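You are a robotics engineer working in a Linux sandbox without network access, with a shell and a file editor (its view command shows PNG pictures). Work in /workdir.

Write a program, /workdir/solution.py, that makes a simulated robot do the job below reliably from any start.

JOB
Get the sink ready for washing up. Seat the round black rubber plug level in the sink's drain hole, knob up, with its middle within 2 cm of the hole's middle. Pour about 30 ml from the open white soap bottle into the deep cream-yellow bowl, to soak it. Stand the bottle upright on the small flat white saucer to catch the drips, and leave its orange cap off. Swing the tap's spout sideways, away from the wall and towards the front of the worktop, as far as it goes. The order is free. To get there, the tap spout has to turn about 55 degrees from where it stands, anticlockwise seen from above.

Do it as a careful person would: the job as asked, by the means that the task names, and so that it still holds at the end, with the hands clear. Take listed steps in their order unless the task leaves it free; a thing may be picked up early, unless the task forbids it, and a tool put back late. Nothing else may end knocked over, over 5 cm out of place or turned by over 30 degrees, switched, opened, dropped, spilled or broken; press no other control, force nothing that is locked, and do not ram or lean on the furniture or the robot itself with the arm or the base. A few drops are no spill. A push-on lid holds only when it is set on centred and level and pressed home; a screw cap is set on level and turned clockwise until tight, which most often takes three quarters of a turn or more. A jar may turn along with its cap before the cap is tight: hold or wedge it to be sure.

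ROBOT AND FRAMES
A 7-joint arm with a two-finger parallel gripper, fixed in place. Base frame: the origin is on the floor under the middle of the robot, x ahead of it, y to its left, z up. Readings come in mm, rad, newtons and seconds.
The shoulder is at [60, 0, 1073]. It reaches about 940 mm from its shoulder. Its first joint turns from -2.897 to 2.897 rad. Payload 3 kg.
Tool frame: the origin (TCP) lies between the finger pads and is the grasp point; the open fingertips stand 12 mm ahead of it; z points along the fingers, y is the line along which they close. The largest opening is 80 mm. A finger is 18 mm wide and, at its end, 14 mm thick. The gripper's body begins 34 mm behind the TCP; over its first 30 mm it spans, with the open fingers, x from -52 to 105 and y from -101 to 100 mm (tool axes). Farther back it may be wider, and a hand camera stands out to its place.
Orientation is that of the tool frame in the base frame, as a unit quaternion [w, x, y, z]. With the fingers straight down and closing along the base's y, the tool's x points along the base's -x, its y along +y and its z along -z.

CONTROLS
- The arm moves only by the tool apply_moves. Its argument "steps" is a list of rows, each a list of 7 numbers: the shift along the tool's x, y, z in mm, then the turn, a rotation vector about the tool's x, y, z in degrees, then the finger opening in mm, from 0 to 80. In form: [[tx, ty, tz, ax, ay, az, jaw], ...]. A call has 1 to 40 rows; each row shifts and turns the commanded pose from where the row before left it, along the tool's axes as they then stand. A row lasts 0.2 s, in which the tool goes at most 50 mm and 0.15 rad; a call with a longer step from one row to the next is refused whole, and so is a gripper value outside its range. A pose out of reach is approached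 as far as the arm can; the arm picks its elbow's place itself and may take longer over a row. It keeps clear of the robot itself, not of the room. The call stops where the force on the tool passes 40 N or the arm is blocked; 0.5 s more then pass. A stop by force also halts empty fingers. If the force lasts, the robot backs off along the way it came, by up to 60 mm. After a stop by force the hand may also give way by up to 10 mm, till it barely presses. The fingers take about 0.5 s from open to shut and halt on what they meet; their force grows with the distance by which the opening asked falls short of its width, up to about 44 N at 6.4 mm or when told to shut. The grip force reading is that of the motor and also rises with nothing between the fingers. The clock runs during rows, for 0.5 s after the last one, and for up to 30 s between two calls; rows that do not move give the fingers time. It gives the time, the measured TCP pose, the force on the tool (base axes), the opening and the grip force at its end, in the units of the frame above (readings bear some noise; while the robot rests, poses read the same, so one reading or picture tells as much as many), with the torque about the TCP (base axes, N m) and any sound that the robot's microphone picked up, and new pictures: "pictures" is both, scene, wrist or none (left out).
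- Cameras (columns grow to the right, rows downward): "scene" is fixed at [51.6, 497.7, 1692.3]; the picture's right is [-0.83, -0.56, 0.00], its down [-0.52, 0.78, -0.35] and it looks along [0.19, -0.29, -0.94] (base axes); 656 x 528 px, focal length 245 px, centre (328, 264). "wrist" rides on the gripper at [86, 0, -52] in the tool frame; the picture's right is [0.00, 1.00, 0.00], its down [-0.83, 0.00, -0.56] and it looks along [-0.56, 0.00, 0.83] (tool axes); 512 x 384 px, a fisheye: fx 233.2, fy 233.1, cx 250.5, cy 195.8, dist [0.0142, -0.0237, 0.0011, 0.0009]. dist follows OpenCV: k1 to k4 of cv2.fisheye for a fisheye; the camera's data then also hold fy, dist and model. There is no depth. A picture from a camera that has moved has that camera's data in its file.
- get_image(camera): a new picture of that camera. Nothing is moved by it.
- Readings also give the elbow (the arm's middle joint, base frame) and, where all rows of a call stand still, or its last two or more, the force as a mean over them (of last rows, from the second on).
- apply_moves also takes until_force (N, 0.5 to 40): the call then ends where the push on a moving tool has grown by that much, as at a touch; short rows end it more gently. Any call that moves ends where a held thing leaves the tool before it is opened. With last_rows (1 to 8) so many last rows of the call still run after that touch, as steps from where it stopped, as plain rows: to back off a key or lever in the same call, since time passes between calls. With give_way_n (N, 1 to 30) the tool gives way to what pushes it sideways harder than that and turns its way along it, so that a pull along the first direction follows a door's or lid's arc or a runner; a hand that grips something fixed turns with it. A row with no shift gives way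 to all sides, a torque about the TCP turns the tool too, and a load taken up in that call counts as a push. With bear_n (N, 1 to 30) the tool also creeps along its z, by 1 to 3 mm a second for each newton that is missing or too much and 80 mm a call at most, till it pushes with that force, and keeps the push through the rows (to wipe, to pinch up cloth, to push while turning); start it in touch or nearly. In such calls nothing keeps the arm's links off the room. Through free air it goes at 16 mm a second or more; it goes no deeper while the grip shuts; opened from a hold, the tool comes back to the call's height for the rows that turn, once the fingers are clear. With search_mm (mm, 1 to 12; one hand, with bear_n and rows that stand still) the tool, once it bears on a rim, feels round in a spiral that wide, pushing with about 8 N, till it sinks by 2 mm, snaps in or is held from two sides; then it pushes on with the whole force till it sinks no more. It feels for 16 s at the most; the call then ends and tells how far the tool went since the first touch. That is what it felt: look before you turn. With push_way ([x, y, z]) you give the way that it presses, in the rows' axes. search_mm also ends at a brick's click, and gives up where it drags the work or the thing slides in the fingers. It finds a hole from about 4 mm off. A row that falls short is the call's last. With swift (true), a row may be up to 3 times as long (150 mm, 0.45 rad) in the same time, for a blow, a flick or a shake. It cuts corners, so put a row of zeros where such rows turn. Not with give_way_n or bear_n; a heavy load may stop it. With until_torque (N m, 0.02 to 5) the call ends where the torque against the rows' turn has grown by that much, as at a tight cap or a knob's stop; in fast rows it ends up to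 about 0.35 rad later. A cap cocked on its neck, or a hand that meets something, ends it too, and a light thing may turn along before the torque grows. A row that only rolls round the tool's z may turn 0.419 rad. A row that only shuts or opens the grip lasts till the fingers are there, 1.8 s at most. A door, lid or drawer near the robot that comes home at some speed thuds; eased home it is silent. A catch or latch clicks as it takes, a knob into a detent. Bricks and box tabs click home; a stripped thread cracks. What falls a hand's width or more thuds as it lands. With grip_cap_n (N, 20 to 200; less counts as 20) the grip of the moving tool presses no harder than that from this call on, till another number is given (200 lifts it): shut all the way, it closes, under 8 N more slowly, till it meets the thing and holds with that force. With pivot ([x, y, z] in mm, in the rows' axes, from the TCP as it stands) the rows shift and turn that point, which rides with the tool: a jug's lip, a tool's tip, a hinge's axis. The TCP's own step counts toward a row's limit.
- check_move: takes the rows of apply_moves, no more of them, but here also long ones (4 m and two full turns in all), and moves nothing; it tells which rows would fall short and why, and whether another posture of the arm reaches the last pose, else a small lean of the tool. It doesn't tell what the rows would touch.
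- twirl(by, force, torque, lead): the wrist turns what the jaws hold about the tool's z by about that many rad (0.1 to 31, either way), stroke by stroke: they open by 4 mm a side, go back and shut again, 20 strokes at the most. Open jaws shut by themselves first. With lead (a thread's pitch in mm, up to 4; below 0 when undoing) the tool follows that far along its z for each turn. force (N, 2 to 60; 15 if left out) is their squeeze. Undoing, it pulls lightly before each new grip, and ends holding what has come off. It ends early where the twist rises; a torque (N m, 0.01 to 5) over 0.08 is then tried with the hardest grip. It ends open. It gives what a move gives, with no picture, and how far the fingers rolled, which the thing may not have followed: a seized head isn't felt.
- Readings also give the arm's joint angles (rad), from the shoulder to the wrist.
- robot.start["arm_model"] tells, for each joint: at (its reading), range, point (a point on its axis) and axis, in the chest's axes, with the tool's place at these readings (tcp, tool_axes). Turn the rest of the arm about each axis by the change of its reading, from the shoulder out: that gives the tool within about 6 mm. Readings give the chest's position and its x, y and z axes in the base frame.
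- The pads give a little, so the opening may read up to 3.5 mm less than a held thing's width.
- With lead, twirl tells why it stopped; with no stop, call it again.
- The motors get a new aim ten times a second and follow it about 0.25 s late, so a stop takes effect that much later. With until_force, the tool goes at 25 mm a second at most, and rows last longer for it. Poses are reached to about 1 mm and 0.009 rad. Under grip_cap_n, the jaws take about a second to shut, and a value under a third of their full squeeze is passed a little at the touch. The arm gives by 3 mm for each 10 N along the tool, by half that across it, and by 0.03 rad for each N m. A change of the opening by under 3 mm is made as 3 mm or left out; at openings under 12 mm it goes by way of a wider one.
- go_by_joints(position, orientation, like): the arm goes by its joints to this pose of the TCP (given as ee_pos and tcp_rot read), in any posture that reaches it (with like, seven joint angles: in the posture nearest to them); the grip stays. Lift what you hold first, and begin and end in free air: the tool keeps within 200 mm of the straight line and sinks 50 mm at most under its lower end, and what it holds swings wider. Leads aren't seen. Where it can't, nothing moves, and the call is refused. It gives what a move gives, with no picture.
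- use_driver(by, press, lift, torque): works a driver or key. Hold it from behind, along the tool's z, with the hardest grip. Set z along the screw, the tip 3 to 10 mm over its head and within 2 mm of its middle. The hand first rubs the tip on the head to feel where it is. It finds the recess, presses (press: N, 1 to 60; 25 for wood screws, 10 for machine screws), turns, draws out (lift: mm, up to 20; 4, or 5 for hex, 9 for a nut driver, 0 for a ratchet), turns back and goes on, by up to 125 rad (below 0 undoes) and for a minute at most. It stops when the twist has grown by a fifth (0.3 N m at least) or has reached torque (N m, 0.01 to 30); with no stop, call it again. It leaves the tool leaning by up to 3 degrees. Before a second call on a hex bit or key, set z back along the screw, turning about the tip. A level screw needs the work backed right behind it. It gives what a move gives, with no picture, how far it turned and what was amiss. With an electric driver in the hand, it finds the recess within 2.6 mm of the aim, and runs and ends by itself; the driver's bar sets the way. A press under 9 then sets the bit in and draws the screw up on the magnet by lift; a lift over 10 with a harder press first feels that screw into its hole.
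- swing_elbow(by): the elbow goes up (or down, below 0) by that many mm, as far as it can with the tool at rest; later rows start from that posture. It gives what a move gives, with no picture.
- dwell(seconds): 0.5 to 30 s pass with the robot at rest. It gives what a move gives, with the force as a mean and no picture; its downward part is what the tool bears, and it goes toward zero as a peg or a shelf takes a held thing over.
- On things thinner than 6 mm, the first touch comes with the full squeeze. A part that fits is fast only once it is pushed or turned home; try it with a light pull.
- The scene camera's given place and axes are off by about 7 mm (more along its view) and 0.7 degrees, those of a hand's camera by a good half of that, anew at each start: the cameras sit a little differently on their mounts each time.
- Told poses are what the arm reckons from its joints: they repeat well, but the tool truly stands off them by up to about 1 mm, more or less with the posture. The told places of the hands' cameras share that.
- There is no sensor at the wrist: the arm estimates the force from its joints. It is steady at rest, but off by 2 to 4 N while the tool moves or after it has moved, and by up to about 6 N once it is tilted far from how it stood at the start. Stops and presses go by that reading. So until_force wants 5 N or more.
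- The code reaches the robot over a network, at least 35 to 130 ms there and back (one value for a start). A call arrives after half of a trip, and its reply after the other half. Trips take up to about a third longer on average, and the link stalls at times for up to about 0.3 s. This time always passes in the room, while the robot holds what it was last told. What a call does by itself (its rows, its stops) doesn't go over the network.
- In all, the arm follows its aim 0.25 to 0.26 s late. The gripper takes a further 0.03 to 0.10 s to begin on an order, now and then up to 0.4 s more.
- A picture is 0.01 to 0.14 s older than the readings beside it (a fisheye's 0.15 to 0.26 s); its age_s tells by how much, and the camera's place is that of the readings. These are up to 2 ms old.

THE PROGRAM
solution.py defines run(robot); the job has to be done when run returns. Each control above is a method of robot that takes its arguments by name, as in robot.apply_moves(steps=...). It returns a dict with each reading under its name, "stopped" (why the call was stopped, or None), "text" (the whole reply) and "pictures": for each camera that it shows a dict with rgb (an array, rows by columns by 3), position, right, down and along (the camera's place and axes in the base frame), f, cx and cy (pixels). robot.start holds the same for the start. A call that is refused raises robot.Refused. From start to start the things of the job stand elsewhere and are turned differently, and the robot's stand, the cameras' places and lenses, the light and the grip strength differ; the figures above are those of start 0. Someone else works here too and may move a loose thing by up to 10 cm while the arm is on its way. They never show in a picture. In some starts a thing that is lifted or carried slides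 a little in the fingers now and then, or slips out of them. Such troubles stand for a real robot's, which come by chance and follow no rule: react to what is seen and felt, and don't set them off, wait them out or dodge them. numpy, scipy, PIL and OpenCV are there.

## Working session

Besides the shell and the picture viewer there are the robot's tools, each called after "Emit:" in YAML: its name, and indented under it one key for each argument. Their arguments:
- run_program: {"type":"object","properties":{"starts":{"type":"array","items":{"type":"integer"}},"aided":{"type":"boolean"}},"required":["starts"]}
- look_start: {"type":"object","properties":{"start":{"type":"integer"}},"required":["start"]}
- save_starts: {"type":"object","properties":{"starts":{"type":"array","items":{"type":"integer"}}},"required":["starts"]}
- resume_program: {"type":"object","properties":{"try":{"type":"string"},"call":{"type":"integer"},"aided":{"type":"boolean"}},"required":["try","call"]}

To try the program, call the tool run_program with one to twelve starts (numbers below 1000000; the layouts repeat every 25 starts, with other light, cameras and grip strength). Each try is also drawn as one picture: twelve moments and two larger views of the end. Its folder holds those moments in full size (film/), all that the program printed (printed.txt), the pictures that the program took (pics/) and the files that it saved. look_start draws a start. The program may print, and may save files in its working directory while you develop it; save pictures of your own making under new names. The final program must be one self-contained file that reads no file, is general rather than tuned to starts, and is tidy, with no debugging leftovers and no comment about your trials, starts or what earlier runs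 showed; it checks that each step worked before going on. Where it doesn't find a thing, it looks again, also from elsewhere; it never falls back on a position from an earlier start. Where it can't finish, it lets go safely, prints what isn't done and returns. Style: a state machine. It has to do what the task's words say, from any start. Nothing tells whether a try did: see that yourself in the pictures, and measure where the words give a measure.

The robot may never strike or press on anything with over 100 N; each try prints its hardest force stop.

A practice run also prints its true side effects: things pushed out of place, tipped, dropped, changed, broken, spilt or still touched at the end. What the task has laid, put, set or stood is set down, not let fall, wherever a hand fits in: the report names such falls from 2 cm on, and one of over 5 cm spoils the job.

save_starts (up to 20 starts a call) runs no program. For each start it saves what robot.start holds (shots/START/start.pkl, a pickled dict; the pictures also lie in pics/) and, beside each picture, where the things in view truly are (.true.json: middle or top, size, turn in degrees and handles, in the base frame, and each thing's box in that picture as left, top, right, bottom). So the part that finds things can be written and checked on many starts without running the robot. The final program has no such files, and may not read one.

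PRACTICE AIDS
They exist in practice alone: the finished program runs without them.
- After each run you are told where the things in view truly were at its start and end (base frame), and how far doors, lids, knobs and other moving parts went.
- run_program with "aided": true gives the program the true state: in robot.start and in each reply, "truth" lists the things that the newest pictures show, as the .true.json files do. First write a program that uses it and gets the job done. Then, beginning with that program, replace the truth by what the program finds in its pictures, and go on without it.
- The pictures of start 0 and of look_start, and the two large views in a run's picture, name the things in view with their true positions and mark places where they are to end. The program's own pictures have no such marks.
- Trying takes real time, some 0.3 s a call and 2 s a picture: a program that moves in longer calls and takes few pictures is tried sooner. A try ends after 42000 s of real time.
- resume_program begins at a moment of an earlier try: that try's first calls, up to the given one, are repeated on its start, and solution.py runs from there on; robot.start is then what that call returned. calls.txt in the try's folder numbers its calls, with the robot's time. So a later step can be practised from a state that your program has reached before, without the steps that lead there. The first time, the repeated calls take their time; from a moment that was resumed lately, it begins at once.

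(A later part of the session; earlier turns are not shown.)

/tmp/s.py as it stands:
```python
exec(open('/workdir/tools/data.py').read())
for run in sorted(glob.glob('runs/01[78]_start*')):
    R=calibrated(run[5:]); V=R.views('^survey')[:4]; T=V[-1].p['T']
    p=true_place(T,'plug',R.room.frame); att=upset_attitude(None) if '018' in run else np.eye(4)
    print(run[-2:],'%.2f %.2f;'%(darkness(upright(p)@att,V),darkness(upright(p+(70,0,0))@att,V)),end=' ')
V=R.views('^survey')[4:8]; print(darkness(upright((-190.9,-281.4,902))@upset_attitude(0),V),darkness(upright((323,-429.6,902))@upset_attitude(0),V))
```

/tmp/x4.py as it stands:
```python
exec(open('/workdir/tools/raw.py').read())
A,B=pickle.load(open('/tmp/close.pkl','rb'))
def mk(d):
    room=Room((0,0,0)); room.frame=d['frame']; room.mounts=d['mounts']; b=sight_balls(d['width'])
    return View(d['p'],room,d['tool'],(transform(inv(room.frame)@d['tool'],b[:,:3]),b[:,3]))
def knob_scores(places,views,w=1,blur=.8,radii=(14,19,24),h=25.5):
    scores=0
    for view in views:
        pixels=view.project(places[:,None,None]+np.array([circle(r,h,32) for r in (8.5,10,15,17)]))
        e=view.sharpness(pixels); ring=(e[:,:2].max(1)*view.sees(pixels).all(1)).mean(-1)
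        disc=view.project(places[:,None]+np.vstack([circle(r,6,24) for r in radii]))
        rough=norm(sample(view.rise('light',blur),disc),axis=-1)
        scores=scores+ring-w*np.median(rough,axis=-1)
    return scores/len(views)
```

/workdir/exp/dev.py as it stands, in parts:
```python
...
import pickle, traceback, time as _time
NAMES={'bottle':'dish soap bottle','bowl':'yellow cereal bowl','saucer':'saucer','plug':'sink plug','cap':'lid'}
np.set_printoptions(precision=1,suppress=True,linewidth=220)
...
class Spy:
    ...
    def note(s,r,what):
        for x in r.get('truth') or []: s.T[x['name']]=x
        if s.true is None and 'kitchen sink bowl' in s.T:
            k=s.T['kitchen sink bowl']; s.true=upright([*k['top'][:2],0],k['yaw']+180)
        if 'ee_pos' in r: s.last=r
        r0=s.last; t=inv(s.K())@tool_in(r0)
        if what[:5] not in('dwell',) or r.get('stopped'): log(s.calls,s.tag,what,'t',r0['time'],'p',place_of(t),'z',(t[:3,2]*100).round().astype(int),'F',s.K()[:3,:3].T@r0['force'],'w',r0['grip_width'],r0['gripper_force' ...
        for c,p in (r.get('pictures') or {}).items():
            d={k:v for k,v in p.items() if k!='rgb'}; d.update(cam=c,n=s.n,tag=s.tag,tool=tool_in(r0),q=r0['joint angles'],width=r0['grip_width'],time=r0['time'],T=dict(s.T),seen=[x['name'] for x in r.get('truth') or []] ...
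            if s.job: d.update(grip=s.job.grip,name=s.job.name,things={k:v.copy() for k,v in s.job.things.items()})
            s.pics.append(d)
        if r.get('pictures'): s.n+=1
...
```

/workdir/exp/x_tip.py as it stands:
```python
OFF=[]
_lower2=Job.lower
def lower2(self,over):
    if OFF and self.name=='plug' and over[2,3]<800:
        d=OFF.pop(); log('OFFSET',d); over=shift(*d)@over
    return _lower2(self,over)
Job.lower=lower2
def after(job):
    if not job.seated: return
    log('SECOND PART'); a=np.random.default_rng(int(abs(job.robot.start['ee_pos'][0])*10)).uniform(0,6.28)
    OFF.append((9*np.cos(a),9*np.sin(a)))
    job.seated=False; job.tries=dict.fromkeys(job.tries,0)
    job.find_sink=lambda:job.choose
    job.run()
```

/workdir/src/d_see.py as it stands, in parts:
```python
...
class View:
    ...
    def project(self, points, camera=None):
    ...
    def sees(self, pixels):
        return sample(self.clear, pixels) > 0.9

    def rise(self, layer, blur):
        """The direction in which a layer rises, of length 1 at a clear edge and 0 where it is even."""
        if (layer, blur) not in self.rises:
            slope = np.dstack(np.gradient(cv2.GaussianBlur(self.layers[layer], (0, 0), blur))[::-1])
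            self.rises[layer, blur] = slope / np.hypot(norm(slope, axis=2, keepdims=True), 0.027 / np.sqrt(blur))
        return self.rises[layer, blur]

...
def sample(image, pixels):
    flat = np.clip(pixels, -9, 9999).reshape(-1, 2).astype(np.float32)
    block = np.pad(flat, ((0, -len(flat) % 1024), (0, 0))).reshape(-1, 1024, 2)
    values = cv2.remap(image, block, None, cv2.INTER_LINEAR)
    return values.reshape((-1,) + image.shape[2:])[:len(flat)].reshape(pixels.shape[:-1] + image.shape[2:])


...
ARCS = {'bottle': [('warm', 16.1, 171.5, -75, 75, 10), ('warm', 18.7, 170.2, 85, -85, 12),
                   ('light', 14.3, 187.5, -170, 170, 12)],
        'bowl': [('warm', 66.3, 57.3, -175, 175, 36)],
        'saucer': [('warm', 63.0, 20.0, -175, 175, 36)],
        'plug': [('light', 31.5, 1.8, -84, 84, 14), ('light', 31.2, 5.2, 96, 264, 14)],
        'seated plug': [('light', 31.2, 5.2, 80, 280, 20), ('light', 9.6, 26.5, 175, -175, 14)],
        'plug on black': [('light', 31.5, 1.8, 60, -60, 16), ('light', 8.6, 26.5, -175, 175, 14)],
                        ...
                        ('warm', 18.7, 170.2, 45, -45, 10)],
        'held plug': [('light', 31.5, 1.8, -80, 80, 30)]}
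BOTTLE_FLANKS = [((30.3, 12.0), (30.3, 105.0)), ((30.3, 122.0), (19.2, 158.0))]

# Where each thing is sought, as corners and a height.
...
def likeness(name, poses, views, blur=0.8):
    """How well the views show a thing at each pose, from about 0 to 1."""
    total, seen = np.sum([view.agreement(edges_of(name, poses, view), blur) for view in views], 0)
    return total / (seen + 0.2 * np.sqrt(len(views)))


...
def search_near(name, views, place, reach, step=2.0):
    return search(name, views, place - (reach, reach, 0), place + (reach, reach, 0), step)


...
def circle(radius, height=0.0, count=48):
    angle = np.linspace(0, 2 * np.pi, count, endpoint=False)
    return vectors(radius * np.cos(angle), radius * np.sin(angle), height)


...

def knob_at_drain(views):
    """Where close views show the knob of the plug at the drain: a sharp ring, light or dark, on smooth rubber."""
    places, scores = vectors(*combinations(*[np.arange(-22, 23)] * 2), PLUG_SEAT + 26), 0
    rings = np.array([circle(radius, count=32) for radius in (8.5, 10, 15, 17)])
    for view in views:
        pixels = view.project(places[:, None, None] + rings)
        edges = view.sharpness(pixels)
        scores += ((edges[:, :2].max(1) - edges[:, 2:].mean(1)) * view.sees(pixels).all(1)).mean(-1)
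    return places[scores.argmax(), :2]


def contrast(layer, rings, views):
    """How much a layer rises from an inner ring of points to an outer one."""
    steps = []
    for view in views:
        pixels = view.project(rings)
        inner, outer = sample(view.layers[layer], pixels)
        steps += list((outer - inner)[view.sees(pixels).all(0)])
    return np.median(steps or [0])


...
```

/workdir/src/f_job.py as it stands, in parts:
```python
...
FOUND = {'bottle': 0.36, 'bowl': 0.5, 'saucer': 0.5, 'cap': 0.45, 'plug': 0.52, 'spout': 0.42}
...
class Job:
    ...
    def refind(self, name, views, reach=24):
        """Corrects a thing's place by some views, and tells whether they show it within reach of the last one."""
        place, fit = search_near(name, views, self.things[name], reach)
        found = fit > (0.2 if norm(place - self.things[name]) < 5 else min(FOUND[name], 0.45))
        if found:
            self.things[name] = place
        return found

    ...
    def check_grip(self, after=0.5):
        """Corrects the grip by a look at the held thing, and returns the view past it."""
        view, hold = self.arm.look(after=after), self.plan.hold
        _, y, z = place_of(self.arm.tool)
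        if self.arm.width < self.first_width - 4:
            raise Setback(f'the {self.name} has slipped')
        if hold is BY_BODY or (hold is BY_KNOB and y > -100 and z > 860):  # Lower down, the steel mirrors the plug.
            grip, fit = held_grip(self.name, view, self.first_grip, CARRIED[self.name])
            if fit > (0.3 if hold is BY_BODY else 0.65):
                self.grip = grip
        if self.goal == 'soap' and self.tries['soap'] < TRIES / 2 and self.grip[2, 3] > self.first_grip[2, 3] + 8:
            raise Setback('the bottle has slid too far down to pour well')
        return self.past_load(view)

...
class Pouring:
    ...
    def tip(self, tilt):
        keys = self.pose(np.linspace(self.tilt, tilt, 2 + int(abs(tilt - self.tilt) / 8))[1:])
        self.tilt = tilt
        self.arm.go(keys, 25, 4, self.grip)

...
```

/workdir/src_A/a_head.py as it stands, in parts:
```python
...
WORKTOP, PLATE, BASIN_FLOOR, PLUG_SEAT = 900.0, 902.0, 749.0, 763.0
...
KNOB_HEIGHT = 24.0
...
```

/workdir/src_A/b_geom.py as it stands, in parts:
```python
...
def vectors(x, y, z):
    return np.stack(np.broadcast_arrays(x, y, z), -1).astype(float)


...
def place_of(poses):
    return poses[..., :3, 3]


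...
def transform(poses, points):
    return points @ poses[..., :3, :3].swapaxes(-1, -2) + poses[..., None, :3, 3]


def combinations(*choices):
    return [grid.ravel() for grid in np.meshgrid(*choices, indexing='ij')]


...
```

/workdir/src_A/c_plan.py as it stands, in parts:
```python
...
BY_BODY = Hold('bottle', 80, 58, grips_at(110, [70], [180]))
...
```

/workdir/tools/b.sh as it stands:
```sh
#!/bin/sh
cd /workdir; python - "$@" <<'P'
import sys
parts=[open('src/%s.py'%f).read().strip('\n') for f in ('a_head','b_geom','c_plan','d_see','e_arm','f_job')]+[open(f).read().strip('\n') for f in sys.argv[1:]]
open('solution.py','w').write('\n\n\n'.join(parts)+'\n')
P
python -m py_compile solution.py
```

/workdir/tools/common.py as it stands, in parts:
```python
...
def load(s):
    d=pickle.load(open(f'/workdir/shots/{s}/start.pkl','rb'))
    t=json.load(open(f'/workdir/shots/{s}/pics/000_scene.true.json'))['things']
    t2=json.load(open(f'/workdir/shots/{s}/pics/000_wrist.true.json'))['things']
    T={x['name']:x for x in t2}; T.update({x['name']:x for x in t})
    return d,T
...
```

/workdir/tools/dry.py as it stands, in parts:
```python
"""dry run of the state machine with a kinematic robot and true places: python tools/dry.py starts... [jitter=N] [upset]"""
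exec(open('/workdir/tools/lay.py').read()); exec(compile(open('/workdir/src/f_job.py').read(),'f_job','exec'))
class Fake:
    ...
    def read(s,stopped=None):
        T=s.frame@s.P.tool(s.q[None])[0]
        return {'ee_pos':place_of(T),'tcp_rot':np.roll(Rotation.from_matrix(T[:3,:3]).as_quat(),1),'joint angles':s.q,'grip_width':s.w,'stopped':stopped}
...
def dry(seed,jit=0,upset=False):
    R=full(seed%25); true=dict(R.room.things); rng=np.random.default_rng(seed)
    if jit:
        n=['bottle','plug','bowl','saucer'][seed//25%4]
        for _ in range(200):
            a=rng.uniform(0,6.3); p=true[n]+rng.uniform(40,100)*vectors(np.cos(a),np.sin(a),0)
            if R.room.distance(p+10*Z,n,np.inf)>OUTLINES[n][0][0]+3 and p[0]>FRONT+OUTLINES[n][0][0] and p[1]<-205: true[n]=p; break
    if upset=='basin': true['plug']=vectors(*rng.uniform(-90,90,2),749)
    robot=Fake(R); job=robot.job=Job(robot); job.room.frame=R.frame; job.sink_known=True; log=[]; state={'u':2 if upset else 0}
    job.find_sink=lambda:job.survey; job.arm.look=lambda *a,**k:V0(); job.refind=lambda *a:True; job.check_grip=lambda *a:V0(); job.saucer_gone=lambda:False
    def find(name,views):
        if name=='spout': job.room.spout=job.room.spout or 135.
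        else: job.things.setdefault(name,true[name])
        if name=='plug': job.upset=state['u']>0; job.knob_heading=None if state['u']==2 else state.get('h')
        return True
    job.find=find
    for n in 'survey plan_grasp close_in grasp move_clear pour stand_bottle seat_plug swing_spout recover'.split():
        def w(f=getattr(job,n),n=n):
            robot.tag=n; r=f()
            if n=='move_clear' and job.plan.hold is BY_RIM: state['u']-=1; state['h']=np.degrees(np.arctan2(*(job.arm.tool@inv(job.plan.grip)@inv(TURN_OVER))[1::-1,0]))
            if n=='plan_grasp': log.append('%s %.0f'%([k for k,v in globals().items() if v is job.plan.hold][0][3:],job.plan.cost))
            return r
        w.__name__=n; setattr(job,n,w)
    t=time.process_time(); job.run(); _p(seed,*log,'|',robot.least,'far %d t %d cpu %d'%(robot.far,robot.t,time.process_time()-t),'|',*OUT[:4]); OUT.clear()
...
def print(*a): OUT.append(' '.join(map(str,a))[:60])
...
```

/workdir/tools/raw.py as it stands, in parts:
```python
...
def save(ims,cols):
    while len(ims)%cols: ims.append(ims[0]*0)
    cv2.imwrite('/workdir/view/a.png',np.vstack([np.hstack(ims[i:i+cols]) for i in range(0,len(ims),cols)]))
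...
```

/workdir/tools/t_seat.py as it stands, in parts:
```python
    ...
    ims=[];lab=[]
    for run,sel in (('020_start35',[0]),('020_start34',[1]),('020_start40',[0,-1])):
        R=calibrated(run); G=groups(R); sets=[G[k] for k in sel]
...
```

```bash
cd /workdir && export OMP_NUM_THREADS=1 OPENBLAS_NUM_THREADS=1 && cat > /tmp/x8.py <<'E'
exec(open('/workdir/tools/raw.py').read())
rows=[]
for d in sorted(glob.glob('/workdir/runs/0*/meta.pkl')):
    run=d.split('/')[-2]
    if int(run[:3])<17 or run[:3] in('018','019','021','022','024') or run=='020_start34': continue
    M=pickle.load(open(d,'rb')); P=M['pics']; F=M['frame']; L=open(d[:-8]+'log.txt').read()
    Ds=[(np.array(m[1].split(),float)[:2],float(m[2])) for m in re.finditer(r'search (?:black )?drain 3 \[(.*?)\] ([0-9.]+)',L)]
    idx=[i for i,p in enumerate(P) if p['tag']=='seat_plug' and p['grip'] is None and P[i-1]['grip'] is not None]
    if len(Ds)!=len(idx): continue
    for n,(i,(D,fit)) in enumerate(zip(idx,Ds)):
        if run[:3]=='026' and n==1: continue
        p=P[i-1]; T=P[i+1]['T']; D=D*(fit>.35)
        err=F[:3,:3].T@np.subtract([*T['sink plug']['centre'][:2],0],[*T['kitchen sink bowl']['top'][:2],0])
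        tool=inv(F)@p['tool']; a=place_of(inv(p['grip']))[1]; y=tool[:2,1]; x=np.array([y[1],-y[0]])
        drain_true=transform(inv(F),np.array([[*T['kitchen sink bowl']['top'][:2],0]]))[0,:2]
        rows.append((err[:2]@y,a,D@y,err[:2]@x,D@x,*err[:2],*D,*drain_true)); print(run,'err y %.1f aside %.1f D.y %.1f | err x %.1f D.x %.1f'%rows[-1][:5],'ydir',y,'true drain',drain_true)
o=np.array(rows); np.save('/tmp/seat.npy',o)
for al in (1,.75,.5,.25,0):
    print('alpha',al,*['beta %.1f rms %.2f max %.1f |'%(be,np.sqrt(np.mean(e**2)),np.abs(e).max()) for be in (1,.5,0) for e in [o[:,0]+(1-al)*o[:,1]-(1-be)*o[:,2]]])
print('x',*['beta %.1f rms %.2f max %.1f |'%(be,np.sqrt(np.mean(e**2)),np.abs(e).max()) for be in (1,.5,0) for e in [o[:,3]-(1-be)*o[:,4]]]); print('mean err',o[:,5:7].mean(0),'D',o[:,7:9].mean(0),'true',o[:,9:].mean(0))
E
python /tmp/x8.py
```

```text
017_start1 err y -0.7 aside 1.3 D.y 0.2 | err x 0.7 D.x -0.0 ydir [-0. -1.] true drain [0.9 1.1]
017_start11 err y -1.0 aside 1.3 D.y 1.6 | err x -0.0 D.x 0.6 ydir [0.7 0.7] true drain [0.5 0.7]
017_start13 err y -0.0 aside 2.2 D.y 1.5 | err x -1.0 D.x -1.1 ydir [0.7 0.7] true drain [-0.7  0.1]
017_start14 err y 0.0 aside 2.5 D.y 1.5 | err x 0.0 D.x -0.4 ydir [0.7 0.7] true drain [-0.3 -1.1]
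017_start16 err y 0.0 aside 2.1 D.y 1.8 | err x 0.0 D.x 1.1 ydir [0.7 0.7] true drain [-0.1  0.9]
017_start19 err y 0.0 aside 1.4 D.y 2.1 | err x 0.0 D.x 0.4 ydir [0.7 0.7] true drain [0.5 2. ]
017_start20 err y -0.0 aside 2.5 D.y 1.6 | err x -1.0 D.x 1.3 ydir [0.7 0.7] true drain [-1.1 -0. ]
017_start22 err y 0.0 aside 0.8 D.y 2.0 | err x 0.0 D.x 0.0 ydir [0.7 0.7] true drain [0.7 0.7]
017_start23 err y -1.0 aside 2.6 D.y 1.3 | err x 0.0 D.x 1.3 ydir [0.7 0.7] true drain [ 0.  -1.3]
017_start24 err y -1.0 aside 2.7 D.y 1.5 | err x -1.0 D.x 1.2 ydir [0.7 0.7] true drain [-1.6  0.1]
017_start4 err y 1.0 aside 0.6 D.y 0.9 | err x -0.0 D.x 0.1 ydir [0.7 0.7] true drain [-0.9  1.5]
017_start5 err y -1.0 aside 1.0 D.y 1.1 | err x 0.0 D.x 0.2 ydir [0.7 0.7] true drain [0.5 0.7]
020_start25 err y 0.9 aside 0.7 D.y -0.1 | err x -0.5 D.x 0.1 ydir [ 0.3 -1. ] true drain [1.2 1.5]
020_start27 err y -0.5 aside 1.8 D.y 1.6 | err x -0.9 D.x 1.8 ydir [ 0.3 -1. ] true drain [-0.9  0.5]
020_start28 err y -1.4 aside 1.1 D.y 1.8 | err x -0.0 D.x 1.2 ydir [0.7 0.7] true drain [ 1.4 -0. ]
020_start31 err y 0.0 aside 1.5 D.y 1.5 | err x 0.0 D.x 1.1 ydir [0.7 0.7] true drain [-0.6  0.6]
020_start32 err y 0.0 aside 0.6 D.y -1.4 | err x 0.0 D.x 0.9 ydir [-1.  0.] true drain [1.9 1. ]
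020_start33 err y -0.0 aside 3.4 D.y 2.2 | err x -1.0 D.x 0.5 ydir [0.7 0.7] true drain [-3.4 -0.3]
020_start37 err y -1.0 aside 1.5 D.y 1.2 | err x -0.3 D.x 0.7 ydir [0.5 0.9] true drain [-0.5  0.3]
020_start40 err y 0.0 aside 2.7 D.y 1.9 | err x 0.0 D.x 1.2 ydir [0.7 0.7] true drain [-0.3 -0.5]
020_start42 err y -1.2 aside 1.0 D.y 0.2 | err x 0.7 D.x 1.1 ydir [ 0.3 -1. ] true drain [-0.4  0.6]
020_start44 err y 0.0 aside 0.8 D.y 1.8 | err x -2.0 D.x 0.3 ydir [0.7 0.7] true drain [1.6 0.8]
023_start35 err y -1.9 aside 2.0 D.y 0.0 | err x -1.2 D.x 0.0 ydir [ 0.3 -1. ] true drain [-0.5  0.3]
023_start36 err y 0.0 aside 1.5 D.y 1.6 | err x 0.0 D.x 0.5 ydir [0.7 0.7] true drain [0.  0.3]
023_start39 err y 0.0 aside 1.2 D.y 1.8 | err x 0.0 D.x 0.3 ydir [0.7 0.7] true drain [0.  0.7]
026_start102 err y 2.4 aside -0.0 D.y 4.0 | err x 1.4 D.x 3.1 ydir [-0.5  0.9] true drain [-1.3  2.6]
026_start108 err y 0.0 aside 2.5 D.y 1.3 | err x 0.0 D.x 2.3 ydir [0.7 0.7] true drain [-1.9 -0.3]
026_start108 err y 0.0 aside 2.6 D.y 1.5 | err x 0.0 D.x 1.3 ydir [0.5 0.9] true drain [-1.9 -0.3]
026_start35 err y -0.9 aside 2.3 D.y 2.0 | err x 0.5 D.x 1.7 ydir [ 0.3 -1. ] true drain [-0.2 -0.1]
026_start35 err y 1.7 aside 0.0 D.y 1.4 | err x 1.5 D.x 1.2 ydir [0.5 0.9] true drain [-0.2 -0.1]
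alpha 1 beta 1.0 rms 0.89 max 2.4 | beta 0.5 rms 1.21 max 2.3 | beta 0.0 rms 1.87 max 3.2 |
alpha 0.75 beta 1.0 rms 0.84 max 2.4 | beta 0.5 rms 0.88 max 2.0 | beta 0.0 rms 1.49 max 2.9 |
alpha 0.5 beta 1.0 rms 1.01 max 2.4 | beta 0.5 rms 0.72 max 1.7 | beta 0.0 rms 1.18 max 2.6 |
alpha 0.25 beta 1.0 rms 1.32 max 2.5 | beta 0.5 rms 0.82 max 1.5 | beta 0.0 rms 0.98 max 2.4 |
alpha 0 beta 1.0 rms 1.70 max 3.4 | beta 0.5 rms 1.12 max 2.3 | beta 0.0 rms 0.98 max 2.1 |
x beta 1.0 rms 0.73 max 2.0 | beta 0.5 rms 0.86 max 2.1 | beta 0.0 rms 1.27 max 2.6 |
mean err [-0.2  0.3] D [1.1 0.5] true [-0.3  0.4]
```

```bash
cd /workdir && export OMP_NUM_THREADS=1 OPENBLAS_NUM_THREADS=1 && cp -r src src_B && python - <<'E'
import re
p='src/d_see.py'; s=open(p).read()
s=s.replace('''        'plug': [('light', 31.5, 1.8, -84, 84, 14), ('light', 31.2, 5.2, 96, 264, 14)],
''','''        'plug': [('light', 31.5, 1.8, -84, 84, 14), ('light', 31.2, 5.2, 96, 264, 14)],
''')
s=s.replace('''        'held plug': [('light', 31.5, 1.8, -80, 80, 30)]}
''','''        'held plug': [('light', 31.5, 1.8, -80, 80, 30)]}
ARCS['near plug'] = ARCS['plug']
''')
s=s.replace('''    return total / (seen + 0.2 * np.sqrt(len(views)))
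''','''    fit = total / (seen + 0.2 * np.sqrt(len(views)))
    return (fit + knob_likeness(place_of(poses), views)) / 2 if name == 'near plug' else fit


def knob_likeness(places, views):
    """How well the hand's close views show a plug's knob at each place: a sharp ring, light or dark, on even rubber."""
    rings = np.array([circle(radius, KNOB_HEIGHT, 32) for radius in (8.5, 10)])
    rubber, scores = np.vstack([circle(radius, 6, 24) for radius in (12, 17, 22)]), []
    for view in views:
        if view.name == 'wrist':
            pixels = view.project(places[..., None, None, :] + rings)
            sharpness = (view.sharpness(pixels).max(-2) * view.sees(pixels).all(-2)).mean(-1)
            roughness = norm(sample(view.rise('light', 0.8), view.project(places[..., None, :] + rubber)), axis=-1)
            scores.append(sharpness - 0.8 * np.median(roughness, axis=-1))
    return np.mean(scores, 0)
''')
a=s.index('def knob_at_drain'); b=s.index('def contrast')
s=s[:a]+'''def knob_at_drain(views):
    """Where close views show the knob of the plug at the drain."""
    places = vectors(*combinations(*[np.arange(-24, 25)] * 2), PLUG_SEAT)
    return places[knob_likeness(places, views).argmax(), :2]


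'''+s[b:]
open(p,'w').write(s)
p='src/f_job.py'; s=open(p).read()
s=s.replace('''        place, fit = search_near(name, views, self.things[name], reach)
        found = fit > (0.2 if norm(place - self.things[name]) < 5 else min(FOUND[name], 0.45))
''','''        place, fit = search_near('near plug' if name == 'plug' else name, views, self.things[name], reach)
        found = fit > (0.2 if norm(place - self.things[name]) < 7 else min(FOUND[name], 0.42))
''')
s=s.replace("if fit > (0.3 if hold is BY_BODY else 0.65):","if fit > (0.3 if hold is BY_BODY else 0.42):")
open(p,'w').write(s)
E
cat > /tmp/x9.py <<'E'
exec(open('/tmp/x4.py').read())
if sys.argv[1]=='a':
    o=[]
    for run,black,t,d in A:
        v=mk(d); t=t*(1,1,0)+(0,0,902); p,f=search_near('near plug',[v],t+(1,-1,0),24); p0,f0=search_near('plug',[v],t+(1,-1,0),24); o.append((black,norm(p-t),f*100,norm(p0-t)))
    o=np.array(o)
    for b in (0,1): x=o[o[:,0]==b]; print(b,'err',np.percentile(x[:,1],[50,90,100]),'old',np.percentile(x[:,3],[50,90,100]),'fit',np.percentile(x[:,2],[0,5,25,50]))
    lev=[];tip=[]
    for run,black,t,tilt,ds in B:
        k=knob_at_drain([mk(d) for d in ds])
        if tilt<8: lev.append(norm(k-t[:2]))
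        else: tip.append('%s true %s'%(k,t[:2]))
    print(np.percentile(lev,[50,90,100]),tip)
else:
    o=[]; rng=np.random.default_rng(0); t0=time.time()
    for run,black,t,d in A[::4]:
        v=mk(d); t=t*(1,1,0)+(0,0,902); a=rng.uniform(0,6.3); u=t+rng.uniform(45,100)*vectors(np.cos(a),np.sin(a),0)
        p,f=search_near('near plug',[v],u,24); ghost=f>(.2 if norm(p-u)<7 else .42)
        p,f2=search_near('near plug',[v],u,130); o.append((black,ghost,f*100,norm(p-t),f2*100))
    o=np.array(o); print((time.time()-t0)/len(o))
    for b in (0,1): x=o[o[:,0]==b]; print(b,len(x),'ghosts',x[:,1].sum(),'absent fit',np.percentile(x[:,2],[50,90,100]),'wide err',np.percentile(x[:,3],[50,90,100]),'fit',np.percentile(x[:,4],[0,10,50]))
E
python /tmp/x9.py a & python /tmp/x9.py b > /tmp/o2; wait; cat /tmp/o2
```

```text
0 err [1.8 2.9 5.3] old [1.8 2.8 4.7] fit [39.7 54.9 62.8 66.4]
1 err [2.2 3.4 4. ] old [ 2.3 24.8 29.5] fit [24.4 31.6 35.7 43.9]
[2.3 4.  5. ] ['[-13.  -5.] true [-11.3  -3.6]', '[15. 15.] true [11.4 11.1]', '[ 4. 19.] true [ 2.4 13.9]', '[-14.  -6.] true [-11.5  -5.7]', '[15. -1.] true [nan  0.]']
0.3738842481061032
0 61 ghosts 0.0 absent fit [15.3 20.8 23.4] wide err [1.7 2.7 4.7] fit [46.8 61.2 66.6]
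1 15 ghosts 1.0 absent fit [13.8 22.  23.2] wide err [2.2 2.8 3.5] fit [30.7 32.4 41.1]
```

```bash
cd /workdir && export OMP_NUM_THREADS=1 OPENBLAS_NUM_THREADS=1 && sed -i 's/else min(FOUND\[name\], 0.42))/else min(FOUND[name], 0.45))/' src/f_job.py && tools/b.sh && awk 'length>120' solution.py; python tools/dry.py 3 && tools/b.sh exp/dev.py exp/x_tip.py
```

```text
3 BODY 14 KNOB 7 | {'joints': (56, 'survey'), 'rows': (22, 'seat_plug')} far -170 t 144 cpu 15 | All done.
```

Emit:
run_program:
  starts: [102,110]
  aided: true

```text
start 102: the program ran to its end; ended at 609 s after 435 calls; force stops 0; side effects: none; picture: runs/027_start102/film.png
truly, at the start (base frame, mm): sink plug middle [432.0, 532.0, 915.0], turned 61.0 degrees; kitchen sink bowl top [223.0, 679.0, 749.0], turned -135.0 degrees; dish soap bottle middle [573.0, 521.0, 996.0], turned 51.0 degrees; yellow cereal bowl middle [431.0, 303.0, 932.0], turned 162.0 degrees; saucer middle [669.0, 33.0, 912.0], turned 152.0 degrees; tap spout middle [395.0, 678.0, 1085.0], turned to 20.0 degrees (shut -10.0, open 75.0)
truly, at the end (base frame, mm): sink plug middle [225.0, 679.0, 776.0], turned -20.0 degrees; kitchen sink bowl top [223.0, 679.0, 749.0], turned -135.0 degrees; dish soap bottle middle [667.0, 33.0, 1002.0], turned 35.0 degrees; yellow cereal bowl middle [431.0, 303.0, 932.0], turned 162.0 degrees; saucer middle [669.0, 33.0, 912.0], turned 152.0 degrees; tap spout middle [427.0, 615.0, 1085.0], turned to 75.0 degrees (shut -10.0, open 75.0); kitchen tap lever middle [465.0, 607.0, 1000.0], turned to -0.0 degrees (shut 0.0, open 28.0); lid middle [679.0, 424.0, 910.0], turned -135.0 degrees
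truly, parts that move: tap spout turns from -10 (shut) to 75 (open) degrees: 20 at the start, 19.1 to 75 on the way, 75 at the end; kitchen tap lever turns from 0 (shut) to 28 (open) degrees: -0 at the start, -0 to -0 on the way, -0 at the end; kettle lid turns from 0 (shut) to 80 (open) degrees: -0 at the start, -0 to -0 on the way, -0 at the end; kettle switch turns from 0 (shut) to 14 (open) degrees: 0 at the start, 0 to 0 on the way, 0 at the end
Poured about 28 ml.
All done.
Once more: the plug has tipped in the drain.
All done.

start 110: the program ran to its end; ended at 660 s after 449 calls; force stops 0; side effects: none; picture: runs/027_start110/film.png
truly, at the start (base frame, mm): sink plug middle [284.0, 414.0, 915.0], turned 125.0 degrees; kitchen sink bowl top [153.0, 679.0, 749.0], turned -135.0 degrees; dish soap bottle middle [542.0, 508.0, 996.0], turned 103.0 degrees; yellow cereal bowl middle [458.0, 317.0, 932.0], turned -63.0 degrees; saucer middle [591.0, 52.0, 912.0], turned -26.0 degrees; tap spout middle [324.0, 678.0, 1085.0], turned to 20.0 degrees (shut -10.0, open 75.0)
truly, at the end (base frame, mm): sink plug middle [154.0, 679.0, 776.0], turned -167.0 degrees; kitchen sink bowl top [153.0, 679.0, 749.0], turned -135.0 degrees; dish soap bottle middle [587.0, 52.0, 1002.0], turned 118.0 degrees; yellow cereal bowl middle [458.0, 317.0, 932.0], turned -63.0 degrees; saucer middle [591.0, 52.0, 912.0], turned -26.0 degrees; tap spout middle [357.0, 615.0, 1085.0], turned to 75.0 degrees (shut -10.0, open 75.0); kitchen tap lever middle [395.0, 607.0, 1000.0], turned to -0.0 degrees (shut 0.0, open 28.0); lid middle [608.0, 424.0, 910.0], turned -135.0 degrees
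truly, parts that move: tap spout turns from -10 (shut) to 75 (open) degrees: 20 at the start, 19.2 to 75 on the way, 75 at the end; kitchen tap lever turns from 0 (shut) to 28 (open) degrees: -0 at the start, -0 to -0 on the way, -0 at the end; kettle lid turns from 0 (shut) to 80 (open) degrees: -0 at the start, -0 to -0 on the way, -0 at the end; kettle switch turns from 0 (shut) to 14 (open) degrees: 0 at the start, 0 to 0 on the way, 0 at the end
Poured about 32 ml.
All done.
Once more: the plug has tipped in the drain.
seat_plug: stopped in row 12: the held thing left the tool; the commanded pose is now the measured one
All done.
```

```bash
cd /workdir && sed -n '/PRINT Once more: the plug has tipped/,$p' runs/027_start110/log.txt | grep -v -E "^CPU|get_i|search (bowl|saucer|bottle|cap)" | cut -c1-170 | sed -e "s/{'bowl.*'plug'/plug/" | awk '/STATE seat_plug/{f=1} f' | head -60
```

```text
STATE seat_plug plug
365 seat_plug apply4 t 535.4 p [-109.8 -240.5  941.5] z [   0    0 -100] F [-0.4  0.2 -2. ] w 19.0 34.2   
368 seat_plug apply17 t 539.4 p [-108.8 -161.8  942.2] z [   0    0 -100] F [-0.1 -0.9 -1.4] w 0.0 23.5   STOP stopped in row 12: the held thing left the tool; the comman
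PRINT seat_plug: stopped in row 12: the held thing left the tool; the commanded pose is now the measured one
STATE recover plug
370 recover apply2 t 542.4 p [-108.8 -161.7  942.2] z [   0    0 -100] F [-0.1 -1.1 -1.6] w 43.9 0.0   
371 recover apply10 t 552.3 p [-108.6 -161.5 1172.2] z [   0    0 -100] F [-0.9 -1.8 -1.4] w 43.9 0.0   
STATE survey None
372 survey apply2 t 553.5 p [-108.7 -161.6 1172.1] z [   0    0 -100] F [-0.9 -1.7 -1.4] w 79.9 0.1   
373 survey go_by0 t 555.2 p [-170.3 -150.5 1230.1] z [   0    0 -100] F [-0.2 -1.3  0.4] w 79.9 0.1 q [ 64 -19  13 115   5  83  31]  
376 survey go_by0 t 559.0 p [ -98.9 -483.8 1277.7] z [ 26   5 -96] F [-2.   0.1 -1.1] w 79.9 0.0 q [ 45 -28  -9 120   1  72  -2]  
377 survey go_by0 t 560.4 p [-170.1 -649.5 1199.6] z [   0    0 -100] F [-1.1  0.  -0.7] w 79.9 0.1 q [ 38 -23 -21 122  -8  80 -25]  
380 survey go_by0 t 564.3 p [-128.4 -562.7 1228.2] z [ 12  17 -98] F [-1.6  0.  -0.3] w 79.9 0.1 q [ 20 -23   0 120  12  81  11]  
381 survey go_by0 t 566.0 p [ -80.9 -477.5 1237.5] z [ 20  35 -91] F [-2.5 -1.5 -0.7] w 79.9 0.0 q [  2 -22  21 119  32  81  48]  
382 survey go_by0 t 567.7 p [ -29.8 -400.5 1230.2] z [ 25  55 -80] F [-2.7  0.1  0. ] w 79.9 0.1 q [-17 -22  43 117  52  81  85]  
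   spout_heading 189.0 0.61
   plug_in_drain [  3.8   6.4 763. ] tilt 30.5/0.00 true [-109.8 -171.7  897. ] 6
   search plug 2 [-108.7 -173.1  902. ] 0.60 true [-109.8 -171.7  897. ]
   search plug 2 [ -4.1  -1.  749. ] 0.55 true [-109.8 -171.7  897. ]
   search plug 2 [-107.2 -175.7  902. ] 0.50 true [-109.8 -171.7  897. ]
   search plug 2 [-130.8 -121.1  749. ] 0.44 true [-109.8 -171.7  897. ]
   search plug 2 [ 224.3 -275.3  902. ] 0.58 true [-109.8 -171.7  897. ]
   search plug 2 [-127.7 -120.3  749. ] 0.46 true [-109.8 -171.7  897. ]
   search plug 2 [  87.2 -636.2  902. ] 0.58 true [-109.8 -171.7  897. ]
   search plug 2 [-128.2 -121.3  749. ] 0.48 true [-109.8 -171.7  897. ]
   search plug 2 [  93.1 -636.8  902. ] 0.54 true [-109.8 -171.7  897. ]
   search plug 2 [-126.9 -114.4  749. ] 0.38 true [-109.8 -171.7  897. ]
   search plug 2 [  97.9 -638.2  902. ] 0.45 true [-109.8 -171.7  897. ]
   search plug 2 [-128.1 -133.9  749. ] 0.37 true [-109.8 -171.7  897. ]
   search plug 2 [ 104.5 -528.7  902. ] 0.50 true [-109.8 -171.7  897. ]
   search plug 2 [ -8.6   7.1 749. ] 0.52 true [-109.8 -171.7  897. ]
   search plug 2 [  95.7 -638.5  902. ] 0.51 true [-109.8 -171.7  897. ]
   search plug 2 [ -9.9   0.1 749. ] 0.56 true [-109.8 -171.7  897. ]
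   search plug 2 [ -84.5 -626.7  902. ] 0.52 true [-109.8 -171.7  897. ]
   search plug 2 [-10.4  -3.3 749. ] 0.44 true [-109.8 -171.7  897. ]
   search plug 2 [  97.7 -627.8  902. ] 0.48 true [-109.8 -171.7  897. ]
   search plug 2 [ -9.9 -12.1 749. ] 0.39 true [-109.8 -171.7  897. ]
   search plug 2 [  61. -217.  902.] 0.43 true [-109.8 -171.7  897. ]
   search plug 2 [ -7.3 -13.3 749. ] 0.33 true [-109.8 -171.7  897. ]
   search plug 2 [  86.3 -562.   902. ] 0.53 true [-109.8 -171.7  897. ]
   search plug 2 [ -4.5 -14.  749. ] 0.41 true [-109.8 -171.7  897. ]
   search plug 2 [-138.6 -672.8  902. ] 0.54 true [-109.8 -171.7  897. ]
   search plug 2 [ 94.9  75.2 749. ] 0.43 true [-109.8 -171.7  897. ]
   search plug 2 [-103.5 -180.7  902. ] 0.48 true [-109.8 -171.7  897. ]
   search plug 2 [-125.7 -119.7  749. ] 0.42 true [-109.8 -171.7  897. ]
FRAME err [-0.9 -2.   0. ] 0.12 [0.  6.6 2.1]
STATE choose None
STATE plan_grasp plug plug: [-109, -173, 902]} 189.0
PLAN BY_KNOB -60.0 6.2 [ 0.  0. -1.] roll 1.0
STATE close_in plug
387 close_in apply2 t 586.2 p [ -29.9 -400.4 1230.3] z [ 25  55 -80] F [-2.4  0.4  0. ] w 43.9 0.1   
388 close_in go_by0 t 587.9 p [-193.7 -422.2 1123.4] z [-51  54 -67] F [-1.8 -1.7 -0.5] w 43.9 0.1 q [ -3 -12  30 124  26 111 103]  
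389 close_in go_by0 t 589.3 p [-132.5 -323.2 1138. ] z [-37  17 -91] F [-1.  -1.6  0. ] w 43.9 0.3 q [ 18 -13  30 119  17  95  93]  
390 close_in go_by0 t 590.7 p [-108.6 -173.5 1190.7] z [  -1    0 -100] F [-1.6 -1.9 -0.9] w 43.9 0.0 q [ 38 -14  32 114   8  78  83]  
391 close_in apply6 t 592.5 p [-108.7 -173.2 1080.5] z [   0    0 -100] F [-1.2 -1.1 -1. ] w 43.9 0.0   
   search near plug 1 [-106.8 -174.7  902. ] 0.48 true [-109.8 -171.7  897. ]
394 close_in apply2 t 594.8 p [-106.9 -174.9 1051.5] z [   0   -1 -100] F [-1.1 -0.6 -0.9] w 43.9 0.0   
   search near plug 1 [-106.4 -175.2  902. ] 0.43 true [-109.8 -171.7  897. ]
397 close_in apply3 t 597.5 p [-106.7 -174.7 1010.2] z [   0    0 -100] F [-2.1  0.  -0.3] w 43.9 0.0   
   search near plug 1 [-106.5 -174.6  902. ] 0.48 true [-109.8 -171.7  897. ]
```

```bash
cd /workdir && tools/b.sh && cp solution.py solution_C.py && rm -rf src_C && cp -r src src_C && grep -n -E "truth|open\(|pickle|SPY" solution.py; wc -l solution.py
```

```text
1512 solution.py
```

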